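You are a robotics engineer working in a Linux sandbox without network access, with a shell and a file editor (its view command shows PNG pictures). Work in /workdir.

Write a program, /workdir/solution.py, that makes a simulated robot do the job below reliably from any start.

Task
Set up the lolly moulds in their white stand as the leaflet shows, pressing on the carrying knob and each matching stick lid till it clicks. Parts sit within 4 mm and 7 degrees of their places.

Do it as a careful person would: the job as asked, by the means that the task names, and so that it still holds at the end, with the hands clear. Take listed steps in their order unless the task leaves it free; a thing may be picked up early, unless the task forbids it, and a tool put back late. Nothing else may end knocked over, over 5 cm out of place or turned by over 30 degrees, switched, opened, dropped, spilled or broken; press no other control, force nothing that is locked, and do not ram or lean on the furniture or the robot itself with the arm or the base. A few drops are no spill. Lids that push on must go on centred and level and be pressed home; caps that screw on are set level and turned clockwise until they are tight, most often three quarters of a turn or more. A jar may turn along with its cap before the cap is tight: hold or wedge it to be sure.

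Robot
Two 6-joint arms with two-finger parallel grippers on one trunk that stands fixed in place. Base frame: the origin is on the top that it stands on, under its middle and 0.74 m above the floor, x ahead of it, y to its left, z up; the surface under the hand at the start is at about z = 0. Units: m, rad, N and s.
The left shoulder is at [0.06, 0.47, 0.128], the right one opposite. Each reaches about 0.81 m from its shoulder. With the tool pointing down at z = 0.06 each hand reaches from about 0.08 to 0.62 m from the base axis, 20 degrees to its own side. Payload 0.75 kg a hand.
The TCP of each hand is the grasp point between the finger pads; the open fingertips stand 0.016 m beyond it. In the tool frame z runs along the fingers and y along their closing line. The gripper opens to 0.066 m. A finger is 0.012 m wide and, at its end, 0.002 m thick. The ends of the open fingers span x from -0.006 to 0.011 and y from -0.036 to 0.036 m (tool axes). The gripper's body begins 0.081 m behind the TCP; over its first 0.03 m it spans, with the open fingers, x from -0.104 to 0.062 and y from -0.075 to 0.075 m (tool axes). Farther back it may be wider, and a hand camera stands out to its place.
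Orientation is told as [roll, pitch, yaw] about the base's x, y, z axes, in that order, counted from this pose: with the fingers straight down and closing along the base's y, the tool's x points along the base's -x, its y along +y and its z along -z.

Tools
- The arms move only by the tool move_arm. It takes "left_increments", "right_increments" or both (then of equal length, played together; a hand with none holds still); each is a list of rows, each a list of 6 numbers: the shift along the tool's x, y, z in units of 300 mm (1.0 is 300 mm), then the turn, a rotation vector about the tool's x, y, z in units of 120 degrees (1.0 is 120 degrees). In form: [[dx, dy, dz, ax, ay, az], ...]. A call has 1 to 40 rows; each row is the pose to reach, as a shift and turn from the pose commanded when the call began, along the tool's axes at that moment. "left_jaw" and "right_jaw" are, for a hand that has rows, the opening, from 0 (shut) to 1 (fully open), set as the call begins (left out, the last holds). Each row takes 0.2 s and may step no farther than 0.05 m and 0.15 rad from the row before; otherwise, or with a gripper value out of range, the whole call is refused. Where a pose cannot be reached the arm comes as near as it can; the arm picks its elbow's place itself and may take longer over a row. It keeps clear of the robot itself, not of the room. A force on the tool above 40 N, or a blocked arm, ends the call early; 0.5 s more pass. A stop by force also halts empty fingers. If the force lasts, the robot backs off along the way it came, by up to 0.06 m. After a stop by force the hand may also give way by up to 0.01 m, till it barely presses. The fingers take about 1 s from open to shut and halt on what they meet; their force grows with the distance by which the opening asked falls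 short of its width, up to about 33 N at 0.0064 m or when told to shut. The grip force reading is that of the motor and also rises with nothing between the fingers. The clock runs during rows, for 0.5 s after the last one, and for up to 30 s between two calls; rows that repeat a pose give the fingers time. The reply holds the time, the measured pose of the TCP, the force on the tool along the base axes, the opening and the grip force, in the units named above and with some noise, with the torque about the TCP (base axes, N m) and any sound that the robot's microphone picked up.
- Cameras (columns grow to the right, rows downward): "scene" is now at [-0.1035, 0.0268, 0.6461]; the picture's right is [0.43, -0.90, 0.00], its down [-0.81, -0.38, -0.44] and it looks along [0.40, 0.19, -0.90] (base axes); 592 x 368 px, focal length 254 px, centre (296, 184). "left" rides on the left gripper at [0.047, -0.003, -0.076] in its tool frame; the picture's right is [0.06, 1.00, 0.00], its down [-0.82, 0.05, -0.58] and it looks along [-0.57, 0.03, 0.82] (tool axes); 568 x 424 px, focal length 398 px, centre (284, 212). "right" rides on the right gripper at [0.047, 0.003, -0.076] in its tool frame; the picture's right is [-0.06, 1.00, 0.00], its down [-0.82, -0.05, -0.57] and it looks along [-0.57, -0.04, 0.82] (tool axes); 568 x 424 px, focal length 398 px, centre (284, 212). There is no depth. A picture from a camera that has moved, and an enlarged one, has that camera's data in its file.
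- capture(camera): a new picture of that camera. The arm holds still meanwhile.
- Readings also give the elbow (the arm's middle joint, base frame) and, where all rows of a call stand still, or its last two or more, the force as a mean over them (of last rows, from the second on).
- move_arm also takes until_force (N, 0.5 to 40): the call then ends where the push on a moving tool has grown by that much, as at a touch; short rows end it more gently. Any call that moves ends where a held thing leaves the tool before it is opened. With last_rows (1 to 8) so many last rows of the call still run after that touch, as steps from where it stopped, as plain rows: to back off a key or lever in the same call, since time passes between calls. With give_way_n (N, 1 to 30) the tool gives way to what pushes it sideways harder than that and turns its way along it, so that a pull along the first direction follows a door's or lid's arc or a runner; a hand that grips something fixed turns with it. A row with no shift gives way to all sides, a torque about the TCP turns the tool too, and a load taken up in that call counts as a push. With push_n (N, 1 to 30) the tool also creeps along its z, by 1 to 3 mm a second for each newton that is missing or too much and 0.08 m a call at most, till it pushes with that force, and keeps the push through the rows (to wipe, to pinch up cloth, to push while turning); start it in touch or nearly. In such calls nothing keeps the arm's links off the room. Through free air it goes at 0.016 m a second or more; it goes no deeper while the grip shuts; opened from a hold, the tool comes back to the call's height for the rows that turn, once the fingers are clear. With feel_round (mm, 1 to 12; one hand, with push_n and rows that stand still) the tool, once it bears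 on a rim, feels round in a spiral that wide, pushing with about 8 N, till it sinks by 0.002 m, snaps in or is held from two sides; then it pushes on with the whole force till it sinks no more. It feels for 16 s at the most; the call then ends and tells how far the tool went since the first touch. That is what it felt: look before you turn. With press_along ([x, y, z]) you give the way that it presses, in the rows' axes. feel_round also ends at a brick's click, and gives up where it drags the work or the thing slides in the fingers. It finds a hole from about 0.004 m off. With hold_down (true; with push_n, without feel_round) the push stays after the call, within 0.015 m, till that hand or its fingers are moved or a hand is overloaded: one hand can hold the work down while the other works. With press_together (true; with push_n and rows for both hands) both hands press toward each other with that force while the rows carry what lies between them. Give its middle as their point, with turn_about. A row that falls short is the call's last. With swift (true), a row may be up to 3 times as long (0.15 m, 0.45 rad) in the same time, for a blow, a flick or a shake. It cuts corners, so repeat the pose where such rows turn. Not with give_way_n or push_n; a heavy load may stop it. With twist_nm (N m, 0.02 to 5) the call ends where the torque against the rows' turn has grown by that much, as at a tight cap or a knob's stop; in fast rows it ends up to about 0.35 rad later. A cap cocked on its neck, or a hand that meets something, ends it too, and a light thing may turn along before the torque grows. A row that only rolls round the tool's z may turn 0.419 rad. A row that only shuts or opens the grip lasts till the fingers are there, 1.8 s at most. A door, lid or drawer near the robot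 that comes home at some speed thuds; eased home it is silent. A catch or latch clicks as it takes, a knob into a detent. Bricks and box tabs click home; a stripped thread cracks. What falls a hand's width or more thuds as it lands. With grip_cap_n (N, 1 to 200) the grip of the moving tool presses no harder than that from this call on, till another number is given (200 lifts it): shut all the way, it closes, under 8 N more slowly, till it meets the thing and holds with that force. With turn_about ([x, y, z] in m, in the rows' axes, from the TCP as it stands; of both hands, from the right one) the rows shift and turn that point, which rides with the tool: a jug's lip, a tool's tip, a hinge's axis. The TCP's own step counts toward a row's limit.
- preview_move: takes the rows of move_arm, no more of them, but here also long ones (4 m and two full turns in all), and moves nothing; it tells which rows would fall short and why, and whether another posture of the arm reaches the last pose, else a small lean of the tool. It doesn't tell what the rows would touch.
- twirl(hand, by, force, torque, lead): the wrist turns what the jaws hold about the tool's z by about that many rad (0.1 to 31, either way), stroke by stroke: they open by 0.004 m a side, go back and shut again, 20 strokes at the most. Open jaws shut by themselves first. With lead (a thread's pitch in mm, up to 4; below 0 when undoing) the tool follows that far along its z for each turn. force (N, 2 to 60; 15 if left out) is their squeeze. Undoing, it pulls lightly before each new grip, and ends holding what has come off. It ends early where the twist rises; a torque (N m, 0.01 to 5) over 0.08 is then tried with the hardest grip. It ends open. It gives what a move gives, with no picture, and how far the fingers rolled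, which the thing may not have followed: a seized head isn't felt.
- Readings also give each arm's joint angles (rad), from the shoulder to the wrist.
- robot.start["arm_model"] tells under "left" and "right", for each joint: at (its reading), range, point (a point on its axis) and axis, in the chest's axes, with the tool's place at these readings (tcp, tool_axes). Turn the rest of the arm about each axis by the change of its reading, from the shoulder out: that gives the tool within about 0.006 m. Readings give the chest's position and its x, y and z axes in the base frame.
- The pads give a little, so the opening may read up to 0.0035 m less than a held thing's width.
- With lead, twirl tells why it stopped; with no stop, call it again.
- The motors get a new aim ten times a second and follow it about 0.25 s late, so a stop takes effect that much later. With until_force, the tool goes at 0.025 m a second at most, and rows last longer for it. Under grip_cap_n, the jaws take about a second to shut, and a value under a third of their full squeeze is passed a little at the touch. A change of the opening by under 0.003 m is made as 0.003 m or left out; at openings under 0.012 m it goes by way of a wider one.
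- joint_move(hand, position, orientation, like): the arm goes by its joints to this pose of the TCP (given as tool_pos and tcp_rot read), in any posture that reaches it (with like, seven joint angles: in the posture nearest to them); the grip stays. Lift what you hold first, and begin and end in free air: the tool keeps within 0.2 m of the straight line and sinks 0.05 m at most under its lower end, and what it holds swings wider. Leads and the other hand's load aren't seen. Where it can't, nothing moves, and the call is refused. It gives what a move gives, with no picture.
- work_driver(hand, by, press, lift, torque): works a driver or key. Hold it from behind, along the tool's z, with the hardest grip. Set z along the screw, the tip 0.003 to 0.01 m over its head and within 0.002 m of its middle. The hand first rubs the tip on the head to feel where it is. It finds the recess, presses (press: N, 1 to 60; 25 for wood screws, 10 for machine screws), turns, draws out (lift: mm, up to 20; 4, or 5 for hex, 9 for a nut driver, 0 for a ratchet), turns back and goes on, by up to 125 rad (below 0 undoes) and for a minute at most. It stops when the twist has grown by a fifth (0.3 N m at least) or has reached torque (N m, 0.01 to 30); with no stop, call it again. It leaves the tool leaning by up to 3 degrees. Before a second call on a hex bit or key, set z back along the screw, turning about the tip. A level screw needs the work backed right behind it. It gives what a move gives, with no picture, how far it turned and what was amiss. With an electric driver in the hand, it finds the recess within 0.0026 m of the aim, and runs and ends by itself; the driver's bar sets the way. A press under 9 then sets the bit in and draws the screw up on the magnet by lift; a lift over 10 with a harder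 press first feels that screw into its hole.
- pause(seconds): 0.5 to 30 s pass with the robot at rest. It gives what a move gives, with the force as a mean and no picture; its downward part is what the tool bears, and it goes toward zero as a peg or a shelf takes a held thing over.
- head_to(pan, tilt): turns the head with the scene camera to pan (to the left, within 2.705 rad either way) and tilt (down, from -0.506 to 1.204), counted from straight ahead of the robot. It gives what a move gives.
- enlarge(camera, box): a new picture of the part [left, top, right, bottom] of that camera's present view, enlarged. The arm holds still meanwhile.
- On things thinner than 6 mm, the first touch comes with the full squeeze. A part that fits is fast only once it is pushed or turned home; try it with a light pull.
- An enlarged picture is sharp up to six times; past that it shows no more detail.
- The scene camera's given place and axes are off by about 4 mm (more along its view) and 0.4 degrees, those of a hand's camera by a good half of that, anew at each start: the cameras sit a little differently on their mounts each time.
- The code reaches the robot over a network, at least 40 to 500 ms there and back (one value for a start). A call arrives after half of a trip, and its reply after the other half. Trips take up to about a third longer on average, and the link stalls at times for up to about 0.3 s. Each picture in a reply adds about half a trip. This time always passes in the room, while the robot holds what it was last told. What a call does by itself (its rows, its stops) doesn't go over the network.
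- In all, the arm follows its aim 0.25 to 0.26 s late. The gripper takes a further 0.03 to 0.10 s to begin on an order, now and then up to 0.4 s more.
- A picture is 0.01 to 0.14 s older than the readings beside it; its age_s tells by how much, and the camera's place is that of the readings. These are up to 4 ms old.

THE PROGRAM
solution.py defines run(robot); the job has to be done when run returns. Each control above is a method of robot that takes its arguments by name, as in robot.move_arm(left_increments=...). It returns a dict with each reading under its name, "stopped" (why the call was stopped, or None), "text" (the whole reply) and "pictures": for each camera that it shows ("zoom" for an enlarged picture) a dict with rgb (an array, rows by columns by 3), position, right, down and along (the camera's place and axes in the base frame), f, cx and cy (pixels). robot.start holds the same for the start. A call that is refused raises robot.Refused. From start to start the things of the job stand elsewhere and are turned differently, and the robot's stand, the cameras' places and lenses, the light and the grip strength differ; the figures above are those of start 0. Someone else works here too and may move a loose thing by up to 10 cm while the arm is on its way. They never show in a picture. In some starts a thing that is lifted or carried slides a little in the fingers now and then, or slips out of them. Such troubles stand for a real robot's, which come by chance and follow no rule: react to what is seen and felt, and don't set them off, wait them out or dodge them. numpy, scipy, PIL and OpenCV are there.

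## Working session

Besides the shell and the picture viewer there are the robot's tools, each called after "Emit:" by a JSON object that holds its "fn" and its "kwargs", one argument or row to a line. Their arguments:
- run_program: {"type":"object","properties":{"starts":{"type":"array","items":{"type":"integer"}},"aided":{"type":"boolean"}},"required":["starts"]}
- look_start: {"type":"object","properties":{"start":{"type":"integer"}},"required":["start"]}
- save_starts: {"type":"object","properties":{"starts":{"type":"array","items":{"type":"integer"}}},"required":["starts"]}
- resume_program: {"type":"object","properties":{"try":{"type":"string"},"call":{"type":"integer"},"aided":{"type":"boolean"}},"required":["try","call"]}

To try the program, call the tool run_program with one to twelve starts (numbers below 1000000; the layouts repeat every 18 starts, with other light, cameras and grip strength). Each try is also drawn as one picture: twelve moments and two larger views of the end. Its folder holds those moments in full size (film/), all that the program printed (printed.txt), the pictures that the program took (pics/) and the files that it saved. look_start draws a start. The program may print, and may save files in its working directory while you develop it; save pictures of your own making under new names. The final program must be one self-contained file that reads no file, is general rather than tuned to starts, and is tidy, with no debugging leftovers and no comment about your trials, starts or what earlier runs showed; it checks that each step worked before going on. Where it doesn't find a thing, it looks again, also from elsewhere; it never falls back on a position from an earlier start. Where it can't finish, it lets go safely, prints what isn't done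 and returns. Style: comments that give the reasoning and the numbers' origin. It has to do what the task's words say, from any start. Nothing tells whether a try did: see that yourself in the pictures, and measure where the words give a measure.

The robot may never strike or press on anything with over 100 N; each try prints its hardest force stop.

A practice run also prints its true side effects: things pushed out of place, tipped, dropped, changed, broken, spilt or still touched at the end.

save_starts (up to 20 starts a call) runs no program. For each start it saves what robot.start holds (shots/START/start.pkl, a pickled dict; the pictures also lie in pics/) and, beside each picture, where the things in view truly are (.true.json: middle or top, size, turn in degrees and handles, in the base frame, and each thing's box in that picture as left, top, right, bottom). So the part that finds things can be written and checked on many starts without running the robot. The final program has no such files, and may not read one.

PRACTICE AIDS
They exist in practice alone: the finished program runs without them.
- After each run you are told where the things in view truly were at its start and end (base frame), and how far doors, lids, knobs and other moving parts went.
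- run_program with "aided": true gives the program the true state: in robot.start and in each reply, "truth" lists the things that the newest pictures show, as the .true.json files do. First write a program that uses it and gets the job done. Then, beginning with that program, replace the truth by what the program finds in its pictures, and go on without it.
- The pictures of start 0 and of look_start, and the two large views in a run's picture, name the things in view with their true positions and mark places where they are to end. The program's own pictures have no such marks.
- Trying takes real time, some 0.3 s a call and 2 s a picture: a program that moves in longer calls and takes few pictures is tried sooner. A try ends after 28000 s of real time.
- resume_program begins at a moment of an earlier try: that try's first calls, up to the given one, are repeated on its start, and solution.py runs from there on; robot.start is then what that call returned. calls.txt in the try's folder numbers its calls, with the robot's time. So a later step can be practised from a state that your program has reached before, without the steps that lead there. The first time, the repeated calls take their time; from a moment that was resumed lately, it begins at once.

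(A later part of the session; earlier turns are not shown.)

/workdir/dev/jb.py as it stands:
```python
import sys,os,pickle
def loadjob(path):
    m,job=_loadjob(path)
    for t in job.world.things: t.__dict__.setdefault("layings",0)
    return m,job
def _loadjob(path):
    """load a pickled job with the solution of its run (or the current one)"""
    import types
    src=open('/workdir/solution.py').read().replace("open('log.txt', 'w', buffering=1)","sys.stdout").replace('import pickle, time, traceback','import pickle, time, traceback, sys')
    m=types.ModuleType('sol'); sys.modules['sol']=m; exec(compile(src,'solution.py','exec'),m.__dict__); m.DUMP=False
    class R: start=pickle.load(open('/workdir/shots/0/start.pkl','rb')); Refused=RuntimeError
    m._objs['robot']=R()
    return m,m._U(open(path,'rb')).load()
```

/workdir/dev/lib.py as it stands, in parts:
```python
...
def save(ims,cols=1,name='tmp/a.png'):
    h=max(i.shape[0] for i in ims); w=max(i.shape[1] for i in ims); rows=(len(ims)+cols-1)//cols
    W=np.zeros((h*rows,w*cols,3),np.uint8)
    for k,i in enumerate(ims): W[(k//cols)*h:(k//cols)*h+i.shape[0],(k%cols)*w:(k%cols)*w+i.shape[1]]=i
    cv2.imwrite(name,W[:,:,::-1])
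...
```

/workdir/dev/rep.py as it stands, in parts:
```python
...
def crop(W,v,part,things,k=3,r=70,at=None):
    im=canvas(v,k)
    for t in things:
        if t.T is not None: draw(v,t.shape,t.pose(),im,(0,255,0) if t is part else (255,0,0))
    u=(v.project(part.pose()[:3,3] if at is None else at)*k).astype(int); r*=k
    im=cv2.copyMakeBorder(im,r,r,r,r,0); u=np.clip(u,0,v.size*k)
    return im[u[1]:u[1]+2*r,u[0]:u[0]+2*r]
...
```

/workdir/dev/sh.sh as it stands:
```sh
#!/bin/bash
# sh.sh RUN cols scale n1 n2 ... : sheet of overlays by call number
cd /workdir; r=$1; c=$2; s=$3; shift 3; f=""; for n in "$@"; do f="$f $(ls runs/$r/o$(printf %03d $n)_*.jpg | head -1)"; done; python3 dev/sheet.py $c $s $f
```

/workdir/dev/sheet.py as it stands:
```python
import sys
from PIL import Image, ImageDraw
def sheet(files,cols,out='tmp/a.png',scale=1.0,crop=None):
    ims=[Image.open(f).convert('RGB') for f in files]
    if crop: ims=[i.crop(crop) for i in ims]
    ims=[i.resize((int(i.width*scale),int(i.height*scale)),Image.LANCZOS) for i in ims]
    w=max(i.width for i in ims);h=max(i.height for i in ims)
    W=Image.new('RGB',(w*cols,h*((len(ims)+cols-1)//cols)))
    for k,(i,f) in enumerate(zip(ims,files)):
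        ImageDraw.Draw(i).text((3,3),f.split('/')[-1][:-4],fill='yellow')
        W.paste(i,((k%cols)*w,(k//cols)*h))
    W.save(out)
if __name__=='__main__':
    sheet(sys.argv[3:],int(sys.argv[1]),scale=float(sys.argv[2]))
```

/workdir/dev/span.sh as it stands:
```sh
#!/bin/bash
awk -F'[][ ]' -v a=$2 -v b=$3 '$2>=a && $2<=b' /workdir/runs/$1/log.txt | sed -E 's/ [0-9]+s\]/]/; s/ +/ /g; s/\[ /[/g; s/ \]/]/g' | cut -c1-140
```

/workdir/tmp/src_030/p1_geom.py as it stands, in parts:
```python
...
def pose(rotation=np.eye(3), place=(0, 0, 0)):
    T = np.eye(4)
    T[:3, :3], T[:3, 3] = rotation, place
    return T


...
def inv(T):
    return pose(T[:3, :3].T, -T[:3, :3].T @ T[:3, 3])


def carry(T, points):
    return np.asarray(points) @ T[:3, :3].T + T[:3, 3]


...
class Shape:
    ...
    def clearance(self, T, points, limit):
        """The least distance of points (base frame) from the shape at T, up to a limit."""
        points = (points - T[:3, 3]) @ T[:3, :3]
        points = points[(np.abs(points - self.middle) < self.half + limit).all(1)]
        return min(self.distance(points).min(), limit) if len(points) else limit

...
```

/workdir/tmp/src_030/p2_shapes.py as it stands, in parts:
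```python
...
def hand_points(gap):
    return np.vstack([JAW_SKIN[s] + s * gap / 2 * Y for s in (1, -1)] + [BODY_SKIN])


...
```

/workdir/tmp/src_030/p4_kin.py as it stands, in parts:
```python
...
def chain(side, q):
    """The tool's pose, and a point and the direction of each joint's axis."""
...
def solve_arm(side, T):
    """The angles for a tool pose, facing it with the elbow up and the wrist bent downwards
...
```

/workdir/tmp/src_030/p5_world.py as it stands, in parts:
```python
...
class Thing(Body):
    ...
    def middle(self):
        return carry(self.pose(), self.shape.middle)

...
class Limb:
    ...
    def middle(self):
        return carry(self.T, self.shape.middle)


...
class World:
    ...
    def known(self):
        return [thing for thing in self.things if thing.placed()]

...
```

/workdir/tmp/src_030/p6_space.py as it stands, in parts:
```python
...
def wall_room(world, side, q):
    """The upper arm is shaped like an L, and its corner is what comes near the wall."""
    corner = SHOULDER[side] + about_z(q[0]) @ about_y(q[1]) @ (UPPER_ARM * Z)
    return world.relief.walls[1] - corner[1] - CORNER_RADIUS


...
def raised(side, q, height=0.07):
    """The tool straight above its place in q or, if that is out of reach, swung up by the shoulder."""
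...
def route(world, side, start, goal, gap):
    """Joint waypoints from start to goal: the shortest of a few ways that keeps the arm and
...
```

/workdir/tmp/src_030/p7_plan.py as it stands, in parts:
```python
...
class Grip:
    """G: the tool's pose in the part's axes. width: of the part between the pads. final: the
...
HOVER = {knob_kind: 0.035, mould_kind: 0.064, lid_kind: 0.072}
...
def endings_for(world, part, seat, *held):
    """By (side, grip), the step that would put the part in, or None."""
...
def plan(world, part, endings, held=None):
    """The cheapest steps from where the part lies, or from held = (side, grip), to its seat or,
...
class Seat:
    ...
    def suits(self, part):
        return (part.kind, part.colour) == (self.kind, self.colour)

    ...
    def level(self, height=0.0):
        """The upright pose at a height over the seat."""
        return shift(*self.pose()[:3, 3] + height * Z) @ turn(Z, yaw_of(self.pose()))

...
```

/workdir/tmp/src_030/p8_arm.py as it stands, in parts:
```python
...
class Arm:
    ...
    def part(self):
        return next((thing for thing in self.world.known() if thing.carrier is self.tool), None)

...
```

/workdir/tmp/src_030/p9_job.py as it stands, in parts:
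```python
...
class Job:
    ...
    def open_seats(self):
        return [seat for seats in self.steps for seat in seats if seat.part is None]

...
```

View /workdir/tmp/a.png

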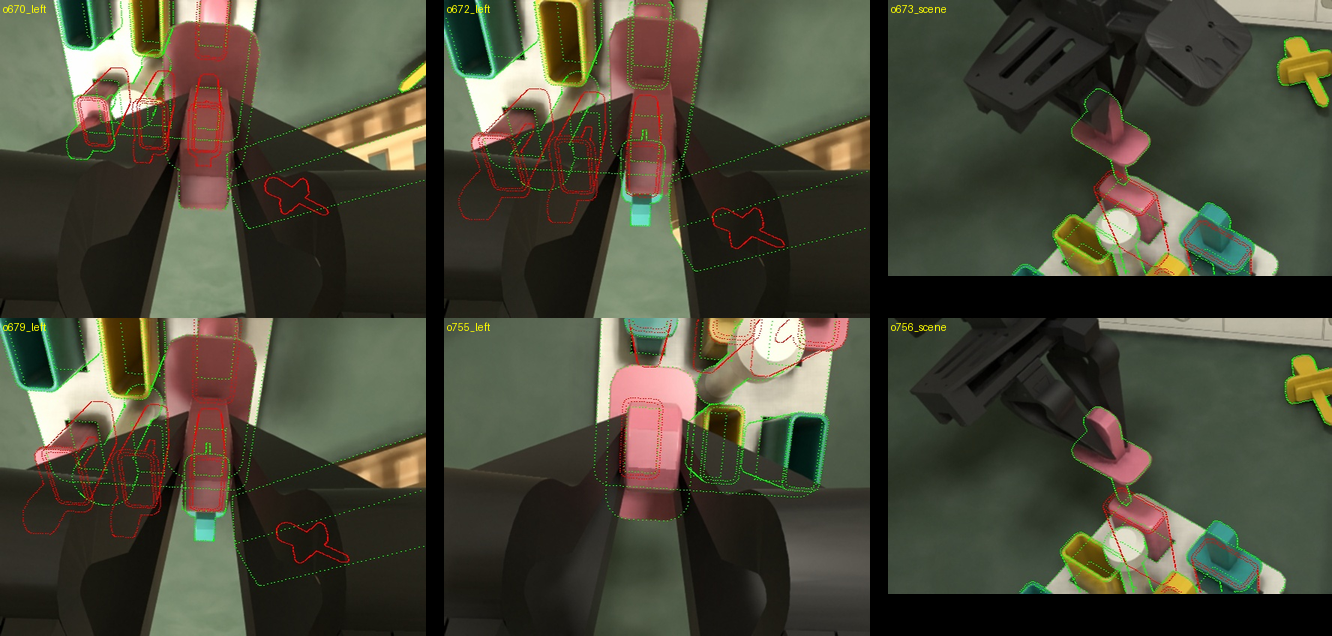

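```bash
cd /workdir; dev/span.sh 030_start86 133 150 | cut -c1-200; dev/span.sh 030_start86 190 275 | cut -c1-200; ls runs/030_start86 | grep '^o' | sed -n 25,90p | tr '\n' ' '
```

```text
[133] look scene 11 S teal mould: 0.99 [0.6 0.3 0.1][0.4 -0.7 -0.]
[133] yellow mould piL(z75 w24 a0 c1.3 out2) [376. 368. 42.]
[134] mv l len 321 err [1. -1. 1.2] 0.5deg F [5.4 -1.5 1.2]
[135] look left 2 yellow mould: 0.92 [-1.3 0.8 0.1][-0. -0.1 0.3]
[136] mv l len 58 err [-0.3 0.7 0.6] 0.2deg F [1.2 -1. 2.7]
[137] look left 2 yellow mould: 0.94 [-0.4 0.1 0.1][-0. -0. 0.1]
[140] mv l len 31 err [-0.2 0.1 -0.5] 0.3deg F [0.7 -0.5 2.2]
[141] jaws l 0 -> 22.4
[142] mv l len 70 err [-0.3 0.7 -2.] 0.4deg F [0.4 -0.5 -3.5]
[143] look left 2 yellow mould: 0.93 [0.3 -1.2 0.4][0.9 0.2 -0.2]
[143] yellow mould puL(z74 w24 a1 c1.7) [372. 371. 110.]
[144] mv l len 325 err [-2.1 -0.2 3.3] 0.4deg F [3.2 -8.1 2.2]
[145] look left 6 S yellow mould: 0.98 [-0.1 -0.1 0.2][0. -0. 0.1]; pink mould LOST
[146] mv l len 73 err [0.2 -1.7 -3.2] 0.2deg F [0.2 -0.8 2.5]
[147] look left 4 S yellow mould: 0.87 [0. 0. -0.3][-0. -0. -0.1]
[148] look scene 6 S yellow mould: 0.99 [0.5 -0.2 -1.1][0. -0.1 0.]
[149] mv l len 12 err [1.2 0.9 -0.7] 0.3deg F [-3.2 6.6 -2.]
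[150] look left 4 S yellow mould: 0.95 [-0.1 0. 0.3][-0. 0. 0.]
[190] mv l len 61 err [1.4 0.6 -1.6] 0.3deg F [1. 0.1 -3.4]
[191] look left 5 S yellow mould: 0.95 [-0.4 0.6 -0.1][0.9 0.9 0.]
[195] look scene 11 S yellow mould: 0.86 [0.1 0.1 0.][0.1 -0.2 0.]
[195] search scene [('pink mould', array([359., 258., 13.]))]
[195] pink mould piL(z75 w48 a0 c1.4 out2) [371. 125. 43.]
[196] mv l len 189 err [0.6 -0.9 2.3] 0.3deg F [-7.5 6.8 -2.7]
[197] look left 4 pink mould: 0.97 [0.1 -0.1 -0.][0. 0. 0.1]
[198] mv l len 59 err [-0.1 1. 1.] 0.2deg F [0.4 -0.6 2.3]
[199] look left 4 pink mould: 0.85 [0. 0. -0.][0. -0. 0.1]
[200] mv l len 34 err [1.5 0.9 -1.7] 0.2deg F [0.8 -0.5 3.1]
[202] jaws l 0 -> 46.3
[203] mv l len 70 err [-0.2 0.7 -1.7] 0.4deg F [-0.7 0.3 -4.4]
[204] look left 4 pink mould: 0.86 [-0.1 -0.1 0.3][-0. -0. -0.4]
[204] pink mould puL(z73 w48 a0 c1.1) [373. 127. 110.]
[205] mv l len 241 err [-1.5 -3.7 -0.4] 0.3deg F [1.8 -5.2 2.2]
[206] look left 1 pink mould: 0.84 [0.2 -0. -1.4][-0. 0.2 0.2]
[207] look scene 7 S pink mould: 0.97 [1. -0.2 -1.9][0.1 0. -0.2]
[208] mv l len 73 err [-2.1 -0.3 -1.9] 0.3deg F [-0.5 -2.5 3.]
[209] look left 1 pink mould: 0.76 [-0.1 0.1 -0.1][-0. 0. 0.1]
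[210] look scene 5 S pink mould: 1.00 [0.1 -0. -0.2][0. -0. 0.]
[211] mv l len 5 err [-0.3 0.3 -2.1] 0.2deg F [-0.6 3.5 -0.6]
[212] mv l len 12 err [1.1 1. 1.9] 0.2deg F [1.9 -5.7 0.7]
[213] look left 1 pink mould: 0.73 [-0.1 0. 0.][-0. 0. 0.]
[214] look scene 5 S pink mould: unseen
[216] mv l len 3 err [-1. 0. 1.1] 0.7deg F [-0.9 4.6 -0.7]
[222] DIP True [4.1 1.6 7.4] -> [3.9 2.3 -3.2] n 5 F [-0.6 2.2 -0.6]
[227] SINK False [-2.6 -3.1 -3.8] -> [-3.2 -3.1 -4.7] n 3 at [3.4 3.1 41.1] tilt [-2.2 4.4] yaw 0.0 F [1.6 4.9 5.5]
[228] mv l len 6 err [1.7 1.6 -0.3] 0.4deg F [-1.5 5. -1.2]
[231] RIGHT True [8.4 21.9 -7.8] -> [8.5 22.9 -13.2] n 3 at [3.6 1.1 30.8] tilt [-1.1 -0.3] yaw 0.2 F [-2.3 4. -1.1]
[232] look left 1 pink mould: 0.77 [-2.1 0.7 -0.2][-0.4 -1.1 -0.1]
[233] look scene 3 S pink mould: unseen
[233] ENTERED pink mould 22 at [4.1 0.1 30.9] tilt [-0.7 -1.5] yaw 0.1
[234] mv l len 29 err [2.2 1. 1.9] 0.1deg F [-0.1 -2.2 2.8]
[235] look left 1 pink mould: 0.62 [2.1 0.5 0.5][-0.4 1.6 0.5]
[236] look scene 3 S pink mould: unseen
[236] regain pink mould False [0. 0. 0.] [0. 0. 0.]
[237] jaws l 0.062 -> 62.1
[238] mv l len 61 err [1.1 2.2 0.3] 0.6deg F [-0.3 0.5 -3.8]
[239] look left 1 pink mould: 0.61 [-0.5 0.5 -0.][0.6 0.4 -0.1]
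[243] look scene 11 S pink mould: 0.83 [0.2 -0.1 -0.][-0.1 -0.2 -0.]
[243] pink mould piL(z60 w47 a90 c1.3) [359. 258. 13.]
[245] mv l len 267 err [-1.7 -0.7 -4.1] 0.6deg F [1.4 -0.3 2.4]
[246] look left 2 pink mould: 0.70 [8.9 -2.5 -0.][-0.1 -0.1 13.2]
[246] SETBACK the pink mould has been moved
[250] look scene 14 S pink mould: 0.86 [-0.7 -0.2 -0.1][0.1 -0.1 -0.3]
[250] pink mould piL(z62 w47 a60 c2.7) [358. 258. 13.]
[251] mv l len 48 err [1.1 -0.3 2.4] 0.3deg F [3.2 -1.7 0.1]
[252] look left 9 S pink mould: 0.57 [0.3 0.9 -0.2][-0.6 0.4 -0.1]
[253] mv l len 58 err [0.5 -0.1 0.2] 0.0deg F [0.7 0.8 3.4]
[254] look left 9 S pink mould: 0.47 [-0.1 0. 0.1][-0.4 0.3 -0.]
[256] mv l len 33 err [0.3 0.5 -0.8] 0.2deg F [1.1 0.4 3.3]
[257] jaws l 0 -> 45.0
[258] mv l len 90 err [-0.7 0.3 -0.3] 0.4deg F [-0.2 -0.3 -4.5]
[259] look left 7 S pink mould: unseen
[260] look scene 3 pink mould: 0.69 [0.2 2.9 -1.1][-1.3 -3.2 -2.5]
[260] regain pink mould False [0. 0. 0.] [0. 0. 0.]
[260] pink mould taR(z25 w22 a90 c3.9) [365. 306. 86.]
[261] mv l len 379 err [-3.2 -1.7 0.2] 0.1deg F [0.8 1.2 -4.5]
[262] look left 4 pink mould: 0.59 [-1.2 -0.9 -0.1][0.4 0.2 0.3]
[263] look scene 8 S pink mould: unseen
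[263] regain pink mould False [0. 0. 0.] [0. 0. 0.]
[264] mv r len 420 err [1.9 -1.8 -0.1] 0.2deg F [0.8 -0.1 2.8]
[265] look left 4 pink mould: 0.61 [-0.1 -0.2 0.4][0. 0.2 0.1]
[266] look right 10 S pink mould: 0.72 [0.4 -0. 0.][-0.2 0.2 0.1]
[266] regain pink mould False [0. 0. 0.] [0. 0. 0.]
[267] mv r len 36 err [1.1 -0.5 -0.8] 0.5deg F [-1. -4.8 -3.]
[268] look right 8 S pink mould: 0.77 [0.1 0. -0.1][-0. 0.1 -0.]
[270] mv r len 30 err [1. 0.6 0.6] 0.3deg F [-2.1 -6.9 -1.1]
[271] jaws r 0 -> 22.4
[272] jaws l 0.066 -> 66.0
[273] mv l len 70 err [1.2 1.1 0.8] 0.2deg F [1.3 -3.7 0.3]
[274] look right 6 S pink mould: 1.00 MOVED [6.1 -1.1 -9.6][-0.3 -13.6 3.3]
[275] look left 7 pink mould: 0.53 [-3.9 0.4 8.7][-1.8 11.9 -0.8]
[275] regain pink mould False [0. 0. 0.] [0. 0. 0.]
[275] pink mould taL(z75 w24 a0 c3.7) [195. -4. 193.]
o100_scene.jpg o1010_right.jpg o1019_scene.jpg o1022_right.jpg o1024_right.jpg o1029_right.jpg o102_left.jpg o1031_right.jpg o1033_right.jpg o1034_left.jpg o1036_left.jpg o103_scene.jpg o1043_left.jpg o1044_right.jpg o1047_left.jpg o1049_left.jpg o1050_scene.jpg o1054_left.jpg o1056_left.jpg o1058_left.jpg o1059_scene.jpg o105_left.jpg o1063_left.jpg o1065_left.jpg o1067_left.jpg o1068_scene.jpg o106_scene.jpg o1072_left.jpg o1074_left.jpg o1076_left.jpg o1077_right.jpg o1079_right.jpg o1085_right.jpg o1086_left.jpg o1089_right.jpg o1091_right.jpg o1092_left.jpg o1094_left.jpg o1100_left.jpg o1101_right.jpg o1110_scene.jpg o1112_left.jpg o1116_scene.jpg o1119_right.jpg o1121_right.jpg o1126_right.jpg o1128_right.jpg o1130_right.jpg o1131_left.jpg o1133_left.jpg o1138_left.jpg o1139_right.jpg o1142_left.jpg o1144_left.jpg o1145_scene.jpg o1149_left.jpg o1151_left.jpg o1153_left.jpg o1154_scene.jpg o1158_left.jpg o1160_left.jpg o1162_left.jpg o1163_right.jpg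 o1165_right.jpg o1172_right.jpg o1173_left.jpg 
```

```bash
cd /workdir; dev/sh.sh 030_start86 3 0.75 135 137 143 145 246 252 254 259 266; python3 - <<'E'
from PIL import Image
import glob
for n in (133,195):
    im=Image.open(f'/workdir/runs/030_start86/o{n}_scene.jpg'); print(im.size)
a=[Image.open(f'/workdir/runs/030_start86/o{n}_scene.jpg').crop((250,100,700,450)).resize((675,525)) for n in (133,195)]
s=Image.new('RGB',(1350,525)); [s.paste(x,(675*i,0)) for i,x in enumerate(a)]; s.save('/workdir/tmp/b.png')
E
```

```text
(1184, 736)
(1184, 736)
```

View /workdir/tmp/a.png

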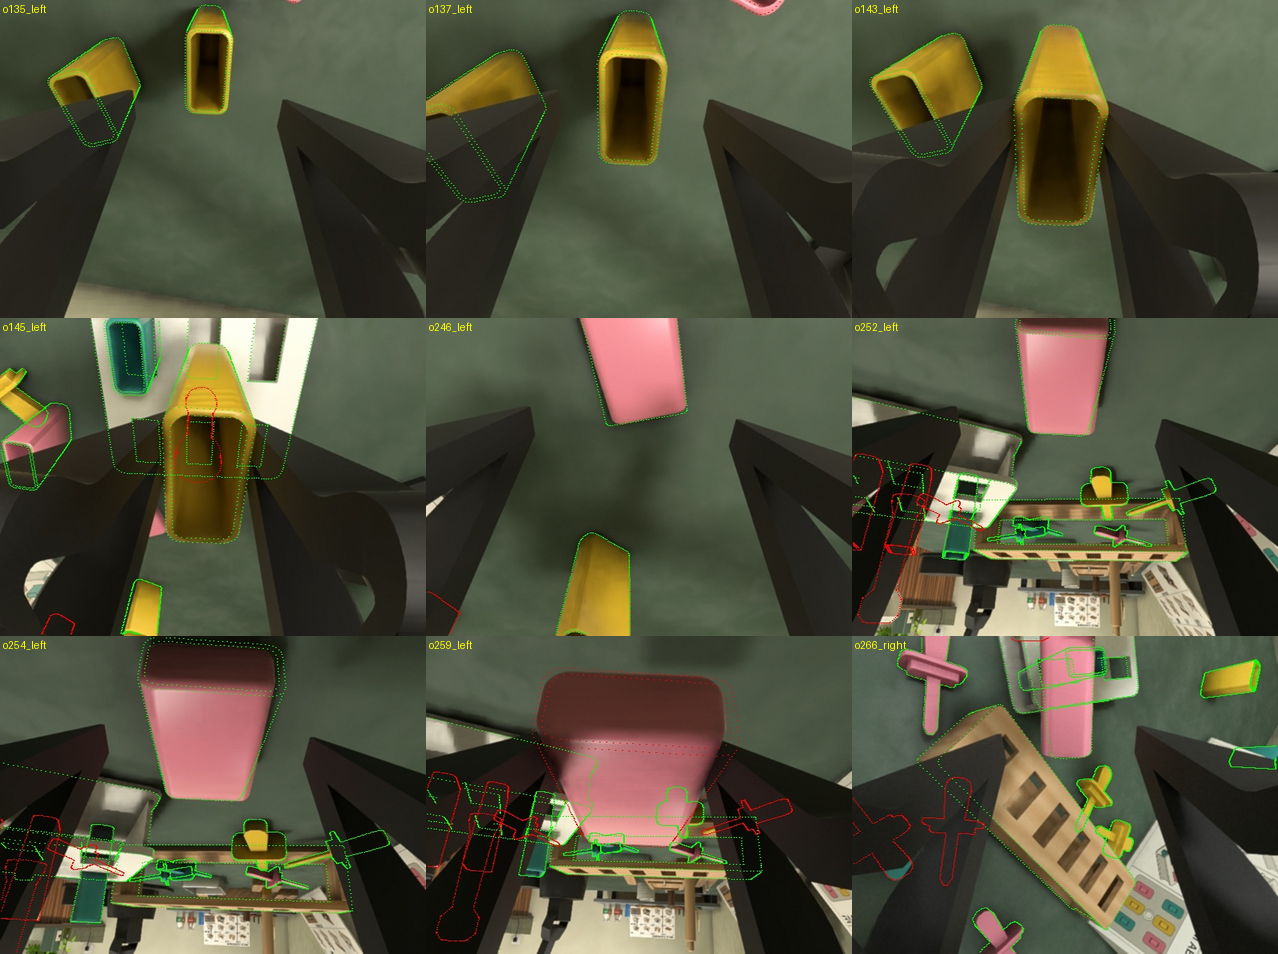

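View /workdir/tmp/b.png

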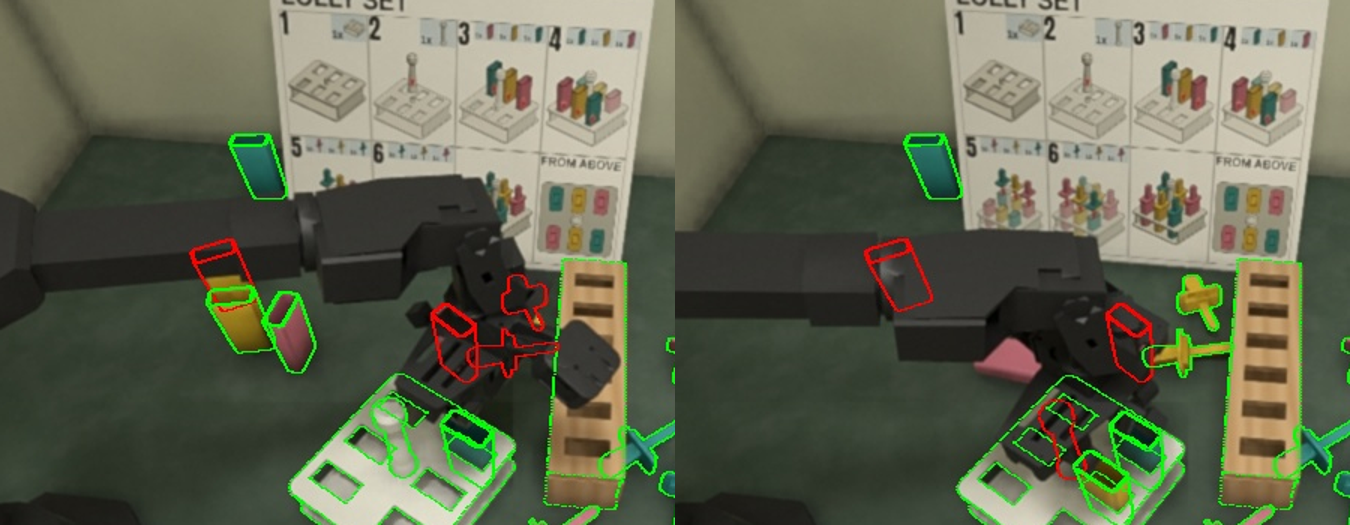

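```bash
cd /workdir; export OMP_NUM_THREADS=1; cat > tmp/t17.py <<'E'
import sys,time; sys.path[:0]=['dev']
from jb import *
import numpy as np, cv2
m,job=loadjob('runs/030_start86/j0143.pkl'); w=job.world; np.set_printoptions(precision=1,suppress=True)
arm=job.arms['left']; part=arm.part(); seat=[s for s in job.open_seats() if s.suits(part)][0]
held=arm.side,m.Grip(m.inv(part.T),arm.grip.width,arm.grip.cost,arm.grip.final)
step=m.plan(w,part,m.endings_for(w,part,seat,held),held)[1]
hover=m.solve_arm('left',seat.level(m.HOVER[part.kind])@step.spin@m.inv(part.T)); goal=m.raised('left',hover)
R=m.route(w,'left',arm.q,goal,arm.gap); print(len(R),[ (m.chain('left',q)[0][:3,3]*1000) for q in [arm.q]+R]); print(np.degrees([arm.q]+R))
pink=min((t for t in w.known() if t.colour=='pink' and t.kind is m.mould_kind),key=lambda t:np.linalg.norm(t.middle()-part.middle())); print(pink.middle()*1000, part.pose()[:3,3]*1000)
for a,b in zip([arm.q]+R,R):
    out=[]
    for k in range(0,41):
        T=m.chain('left',a+(b-a)*k/40)[0]; P=m.carry(T@part.T,part.kind.skin)
        out.append((pink.shape.clearance(pink.pose(),P,0.1)*1000,P[:,2].min()*1000))
    print(np.array(out).T)
E
python3 tmp/t17.py; grep -n "^14[2-5]\b\|^ *14[2-5][ :.]" runs/030_start86/calls.txt | cut -c1-900
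```

```text
2 [array([373. , 365.5, 147.9]), array([191.4, 106.4, 290.2]), array([191.4, 106.4, 220.2])]
[[ -18.5   -3.6  109.7    0.1   73.7 -123.4]
 [ -69.9    7.4   68.6   -0.5  104.8 -132.2]
 [ -69.9    5.7   84.4   -0.5   90.7 -132.1]]
[364.  309.5  42.8] [373.  371.2  67.8]
[[ 25.7  18.3  10.9   3.5  -3.1   0.3   3.9   7.5  11.1  14.7  18.3  21.9  25.5  29.1  32.7  36.3  39.9  43.5  47.1  52.5  59.8  67.1  74.6  82.2  90.   97.7 100.  100.  100.  100.  100.  100.
  100.  100.  100.  100.  100.  100.  100.  100.  100. ]
 [ 67.5  71.1  74.7  78.3  81.9  85.5  89.2  92.8  96.4 100.  103.7 107.3 110.9 114.6 118.2 121.8 125.5 129.1 132.7 136.3 139.9 143.5 147.1 150.7 154.3 157.9 161.5 165.  168.6 172.1 175.6 179.1
  182.6 186.1 189.6 193.  196.5 199.9 203.3 206.7 210.1]]
[[100.  100.  100.  100.  100.  100.  100.  100.  100.  100.  100.  100.  100.  100.  100.  100.  100.  100.  100.  100.  100.  100.  100.  100.  100.  100.  100.  100.  100.  100.  100.  100.
  100.  100.  100.  100.  100.  100.  100.  100.  100. ]
 [210.1 208.4 206.6 204.9 203.2 201.5 199.8 198.  196.3 194.6 192.8 191.1 189.4 187.6 185.9 184.1 182.4 180.6 178.9 177.1 175.4 173.6 171.9 170.1 168.4 166.6 164.8 163.1 161.3 159.5 157.8 156.
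  154.2 152.5 150.7 148.9 147.2 145.4 143.6 141.8 140.1]]
142:142 226.1 s move_arm
143:143 226.2 s capture
144:144 235.2 s move_arm
145:145 235.3 s capture
```

```bash
cd /workdir; export OMP_NUM_THREADS=1; cat >> tmp/t17.py <<'E'
for q in (arm.q,goal,m.raised('left',arm.q)):
    T,(_,_,elbow,wrist,_,_),_=m.chain('left',q); pts=m.carry(T,m.hand_points(round(arm.gap,3)))
    print('hand',m.clearance(w,pts,[part])*1000,'wall',m.wall_room(w,'left',q)*1000,'fore',m.clearance(w,np.linspace(elbow,wrist,10),[part],m.LINK_RADIUS)*1000,'load',m.clearance(w,m.carry(T@part.T,part.kind.skin),[part])*1000, 'relief',w.relief.clearance(m.carry(T@part.T,part.kind.skin))*1000,w.relief.clearance(pts)*1000)
E
python3 tmp/t17.py | tail -3
```

```text
hand 20.0 wall 206.07358784234557 fore 19.000000000000004 load 20.0 relief 54.00000000000001 54.00000000000001
hand 20.0 wall 239.82546999482156 fore 19.000000000000004 load 3.5234791436931645 relief 54.00000000000001 54.00000000000001
hand 20.0 wall 202.50667044206594 fore 19.000000000000004 load 20.0 relief 54.00000000000001 54.00000000000001
```

```bash
cd /workdir; grep -H "mould pi[LR](z[256][0-9] " runs/*/log.txt | cut -c1-120; grep -H "mould LOST" runs/02[5-9]*/log.txt runs/03*/log.txt | cut -c1-160; cat dev/rep.py; cat dev/lib.py | head -20
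```

```text
runs/023_start32/log.txt:[285 380s] teal mould piL(z24 w22 a45 c4.5 out2) [635. 437.  42.]
runs/026_start20/log.txt:[1521 2564s] teal mould piR(z26 w22 a135 c3.2) [128. 260.  25.]
runs/026_start25/log.txt:[478 793s] pink mould piR(z25 w22 a90 c1.0) [283. -88.  25.]
runs/026_start27/log.txt:[77 188s] teal mould piL(z24 w22 a45 c3.4 out2) [156. 290.  42.]
runs/027_start42/log.txt:[82 180s] teal mould piL(z28 w46 a45 c3.4 out2) [174. 263.  43.]
runs/028_start45/log.txt:[84 298s] teal mould piL(z24 w22 a45 c3.4 out2) [156. 289.  43.]
runs/029_start60/log.txt:[86 381s] teal mould piL(z28 w46 a45 c3.4 out2) [175. 261.  43.]
runs/029_start63/log.txt:[80 350s] teal mould piL(z24 w22 a60 c3.6 out2) [326. 129.  42.]
runs/030_start78/log.txt:[86 389s] teal mould piL(z28 w46 a45 c3.4 out2) [177. 261.  43.]
runs/030_start78/log.txt:[103 476s] teal mould piL(z23 w46 a120 c2.3) [102. 239.  13.]
runs/030_start86/log.txt:[243 811s] pink mould piL(z60 w47 a90 c1.3) [359. 258.  13.]
runs/030_start86/log.txt:[250 860s] pink mould piL(z62 w47 a60 c2.7) [358. 258.  13.]
runs/030_start86/log.txt:[378 1220s] teal mould piL(z59 w23 a60 c7.3 out2) [638. 439.  42.]
runs/026_start20/log.txt:[412 925s]    look right 8  teal mould LOST; teal mould LOST
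runs/026_start20/log.txt:[454 1004s]    look scene 10  teal mould LOST; yellow mould LOST; yellow mould: 0.55  [ 4.4 -4.1  0. ][-1.1 -0.3 -0.5]
runs/026_start20/log.txt:[615 1271s]    look scene 2  yellow mould: unseen; pink mould LOST
runs/026_start20/log.txt:[1548 2603s]    look scene 2  teal mould: unseen; pink mould LOST
runs/026_start20/log.txt:[1911 3079s]    look scene 1  white stand LOST; teal mould: unseen; pink mould LOST
runs/028_start52/log.txt:[51 219s]    look left 0  white knob: unseen; yellow mould LOST; pink mould LOST; teal lid LOST
runs/030_start86/log.txt:[145 545s]    look left 6 S yellow mould: 0.98  [-0.1 -0.1  0.2][ 0.  -0.   0.1]; pink mould LOST
import sys; sys.path[:0]=['dev']
from lib import *
_start=pickle.load(open('/workdir/shots/0/start.pkl','rb'))
def state(f):
    D=pickle.load(open(f,'rb')); W=World(_start); S=D['world']; W.P=S['P'].astype(float); W.mounts=S['mounts']
    for b,(T,c) in zip(W.bodies,S['bodies']): b.T=T; b.carrier=None if c is None else W.bodies[c]
    for s,(r,o) in S['tools'].items(): W.tools[s].read=r; W.tools[s].offset=o
    pic=dict(D['pic']); pic['rgb']=cv2.imdecode(pic['rgb'],1); v=View(pic,D['name'],D['tone'],D['tone']); v.live=True; v.read=D['read']; v.gap=D['gap']
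    W.enter(v)
    return W,v,(W.things[D['part']] if D['part'] is not None else None)
def crop(W,v,part,things,k=3,r=70,at=None):
    im=canvas(v,k)
    for t in things:
        if t.T is not None: draw(v,t.shape,t.pose(),im,(0,255,0) if t is part else (255,0,0))
    u=(v.project(part.pose()[:3,3] if at is None else at)*k).astype(int); r*=k
    im=cv2.copyMakeBorder(im,r,r,r,r,0); u=np.clip(u,0,v.size*k)
    return im[u[1]:u[1]+2*r,u[0]:u[0]+2*r]
if __name__=='__main__':
    ims=[]
    for f in sys.argv[2:]:
        W,v,part=state(f'runs/{sys.argv[1]}/s{int(f):03d}.pkl'); W.observe(v,W.known()); ims.append(crop(W,v,part,[part,W.stand],r=55))
    save(ims,4)
import sys,glob,os,json,pickle
_here=os.path.dirname(os.path.abspath(__file__))
for _f in sorted(glob.glob(_here+'/../src/p*.py')): exec(compile(open(_f).read(),_f,'exec'))
def load(png):
    j=json.load(open(png[:-4]+'.json'))
    p={k:(np.array(v) if isinstance(v,list) else v) for k,v in j.items()}
    p['rgb']=cv2.imread(png)[:,:,::-1].copy()
    return p
def truth_pose(t,mid):
    T=turn(Z,t['yaw']*DEG)@turn(Y,t['tilt']*DEG)
    T[:3,3]=np.array(t['centre'])-T[:3,:3]@mid
    return T
def canvas(v,k=1):
    im=v.rgb.clip(0,255).astype(np.uint8)
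    return cv2.resize(im,None,fx=k,fy=k,interpolation=cv2.INTER_CUBIC) if k!=1 else im.copy()
def draw(v,shape,T,im,col=(255,0,0)):
    k=im.shape[1]/v.size[0]
    P,_,_,s=shape.outline(carry(inv(T),v.eye))
    W=carry(T,P); ok=v.depth(W)>0.01
    for (u,w),q in zip(v.project(W[ok])*k,s[ok]):
```

```bash
cd /workdir; python3 dev/summ.py 030_start{79,73,74,71,72,75,76,77,78,80,82} | grep -v "^[0-9]* [a-zA-Z]* pi[LR]\( ta[LR]\)* pu[LR]\(a[0-9]*\)\? [.,][Ss][R]\? in\( click[0-9]*\)\?$" | cut -c1-260; dev/span.sh 030_start78 84 135 | cut -c1-170
```

```text
== 030_start79 
129 yM piL puL ,s ,s ,sR in
509 tL piR taL puL ,sr .sR in click18
759 pL piR taL puL .sr .S in click18
== 030_start73 
== 030_start74 
25 wK piL taR puRa46 .sr .sR in click17
114 CARRY caL(z92 w28 a0 c0.0) [ 0. -0. 0.]
351 pM piL puL ,sr ,SR in
604 tL piL taR regain618[-1.1 0.3 -0.6] [-1.2 7.7 -0.7] taL puL .sr .S in click19
775 pL piR taL puL ,sr .sR in click13
862 CARRY caL(z92 w28 a0 c0.0) [-0. 0. -0.]
== 030_start71 
85 pM piL
95 LAY pink mould search103scene[(pinkmould,([254,31,42]))]
103 CARRY caL(z92 w28 a0 c0.0) [-0. 0. 0.]
567 tL piR taL puL ,sr ,sr ,sr ,S in click17
838 CARRY caL(z92 w28 a0 c0.0) [ 0. -0. -0.]
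== 030_start72 
704 CARRY caL(z92 w28 a0 c0.0) [0. 0. 0.]
718 yL piL
728 LAY yellow lid search736scene[(yellowlid,([130,-117,17]))]
736 yL piR !739:yellow lid has been moved!
807 CARRY caL(z92 w28 a0 c0.0) [ 0. -0. -0.]
== 030_start75 
128 yM piL puL .s ,SR in
288 yM piL puL .sr ,sR in
393 pL piL taR puR .sr .S in click22
544 tL piR taL puL .sr .sr ,sr .S in click14
795 CARRY caR(z92 w28 a15 c0.4) [0. 0.1 0. ]
888 CARRY caR(z92 w28 a15 c0.4) [ 0. -0.1 -0. ]
== 030_start76 
356 pL piR !359:pink lid has been moved!
420 yL piR taL puL ,sr ,S in click18
== 030_start77 
368 tL piR taL puL ,sr .S in click17
== 030_start78 
86 tM piL
95 LAY teal mould search103scene[(tealmould,([102,239,13]))]
103 tM piL taR puRa15 .Sr ,SR in
182 yM piL puL .s ,SR in
412 tM piL puL ,s .SR in
534 yL piR taL puL ,sr .S in click16
659 pL piR taL puLa30 ,sr .S in click18
742 yL piR taL puL ,sr .sr .sr ,sr .sr !885:yellow lid doesn't find its opening! puL .S in click18
923 tL piR taL puL ,sr ,sr ,sr ,sr ,sr !1078:teal lid doesn't find its opening! puL .S in click18
== 030_start80 
172 pM piL puL .Sr ,sR in
517 pL piR taL puL ,sr .S in click26
598 pL piR taL puL ,sr .S in click20
734 yL piR
744 LAY yellow lid search752scene[(yellowlid,([259,-2,16]))]
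== 030_start82 
220 pM piL puL ,Sr ,SR in
385 tL piR taL puLa16 .sr .sr .S in click14
489 yL piR taL puL .sr ,sr .sR in click14
610 pL piR taL puL ,sr .S in click20
[86] look scene 15 S white knob: 0.91 [0.1 -0.3 0.1][-0.3 -0.2 0.]
[86] teal mould piL(z28 w46 a45 c3.4 out2) [177. 261. 43.]
[87] mv l len 314 err [-0.1 2.6 -0.2] 0.2deg F [1.1 -0.1 2.5]
[88] look left 1 teal mould: 1.00 [0. -0.7 0.][0.1 -0. -0.1]
[89] mv l len 55 err [-0.3 -1.1 -0.4] 0.3deg F [-1.1 -0.8 2.3]
[90] look left 1 teal mould: 0.99 [-0.4 0.1 -0.1][0. -0. -0.1]
[92] mv l len 32 err [0. -0.4 0.8] 0.3deg F [-1. -0.6 3.1]
[93] jaws l 0 -> 44.7
[94] mv l len 65 err [0.4 -0.9 -0.4] 0.3deg F [0.9 0.2 -4.4]
[95] look left 1 teal mould: 1.00 [-1.6 -0.2 -0.3][0.1 -0.5 0.5]
[95] LAY teal mould
[96] mv l len 31 err [-0.3 0.3 0.4] 0.4deg F [0.5 -0.6 3.1]
[97] mv l len 60 err [0.7 0.5 0.4] 0.4deg F [1.5 -0.2 3.3]
[98] jaws l 0.06 -> 59.7
[99] mv l len 62 err [0.1 -0.4 -0.2] 0.2deg F [0. 0. -3.6]
[103] look scene 12 S 
[103] search scene [('teal mould', array([102., 239., 13.]))]
[103] teal mould piL(z23 w46 a120 c2.3) [102. 239. 13.]
[104] mv l len 102 err [0.6 0.5 -0.1] 0.2deg F [-1.5 -5.6 -0.6]
[105] look left 7 S teal mould: 0.98 [-0.9 2.1 -0.1][-0.1 -0.3 -1.1]
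[106] mv l len 56 err [-0.9 -0.1 0.1] 0.3deg F [-1. 0.6 3.]
[107] look left 6 S teal mould: 0.89 [-0.3 -0. -0.1][-0. -0.3 0.]
[108] mv l len 33 err [1.5 1. 0.3] 0.3deg F [-1.7 -0.6 2.]
[110] jaws l 0 -> 44.7
[111] mv l len 90 err [-0.4 -1.2 0.2] 0.3deg F [0.9 -0.7 -3.6]
[112] look left 6 teal mould: 0.84 [-0.8 -0.2 2.4][-0.1 -1. -0.2]
[112] teal mould taR(z75 w24 a15 c4.3) [58. 240. 90.]
[113] mv l len 342 err [-1.5 -1.3 1.2] 0.4deg F [-4.7 3.9 -0.1]
[114] look left 2 teal mould: 0.88 [-0.1 0.1 0.6][0. -0. 0.1]
[115] mv r len 368 err [-0.1 0.4 1.7] 0.1deg F [1.5 -0.3 3.]
[116] look left 2 teal mould: 0.87 [-0.1 0. 0.2][0.1 0. 0.]
[117] look right 6 S teal mould: 0.86 [0.3 -0.1 -0.3][-0.2 -0.2 0.]
[118] mv r len 38 err [0.6 -0.9 0.9] 0.1deg F [-3.8 -5.7 -1.9]
[119] look right 6 S teal mould: 0.83 [0. -0. 0.1][-0.1 -0.1 -0.]
[120] mv r len 4 err [0.3 0.6 -0.7] 0.1deg F [2.2 1. 2.1]
[121] mv r len 30 err [0. -0.8 -0.2] 0.3deg F [-3. -5.4 -1.3]
[122] jaws r 0 -> 22.3
[123] jaws l 0.066 -> 65.5
[124] mv l len 70 err [1. -0.8 -0.3] 0.4deg F [3.6 -4.9 0.5]
[125] look right 4 S teal mould: 0.71 [0.2 -0.8 0.6][0.6 0.6 0.3]
[126] look left 1 teal mould: 0.95 [-1. -0. 0.7][-0. -0.5 0.1]
[126] teal mould puR(z76 w24 a15 c0.9) [271. 5. 243.]
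[127] mv l len 373 err [-0.2 0.8 -0.4] 0.3deg F [-0.7 0.4 -3.1]
[128] mv r len 93 err [-1.1 0.3 -3.1] 0.3deg F [7.1 10.2 3.2]
[129] look right 4 S teal mould: 0.72 [-0. -0. -0.1][-0. 0. -0.2]
[130] mv r len 66 err [0.2 1.2 -0.1] 0.2deg F [1.4 2.3 2.4]
[131] look right 3 S teal mould: 0.64 [0.1 -0. 0.1][0. 0.1 0.1]
[132] look scene 5 S teal mould: 0.89 [0.1 -0.1 -0.3][0.1 -0.1 0.1]
[132] regain teal mould False [0. 0. 0.] [0. 0. 0.]
[133] mv r len 12 err [-0.8 0.3 0.6] 0.3deg F [5.3 8.5 0.2]
[134] look right 4 S teal mould: 0.75 [0. 0. 0.2][-0. 0.1 -0.]
[135] look scene 5 S teal mould: 0.84 [-0.1 0. -0.2][-0.1 -0.1 0.]
```

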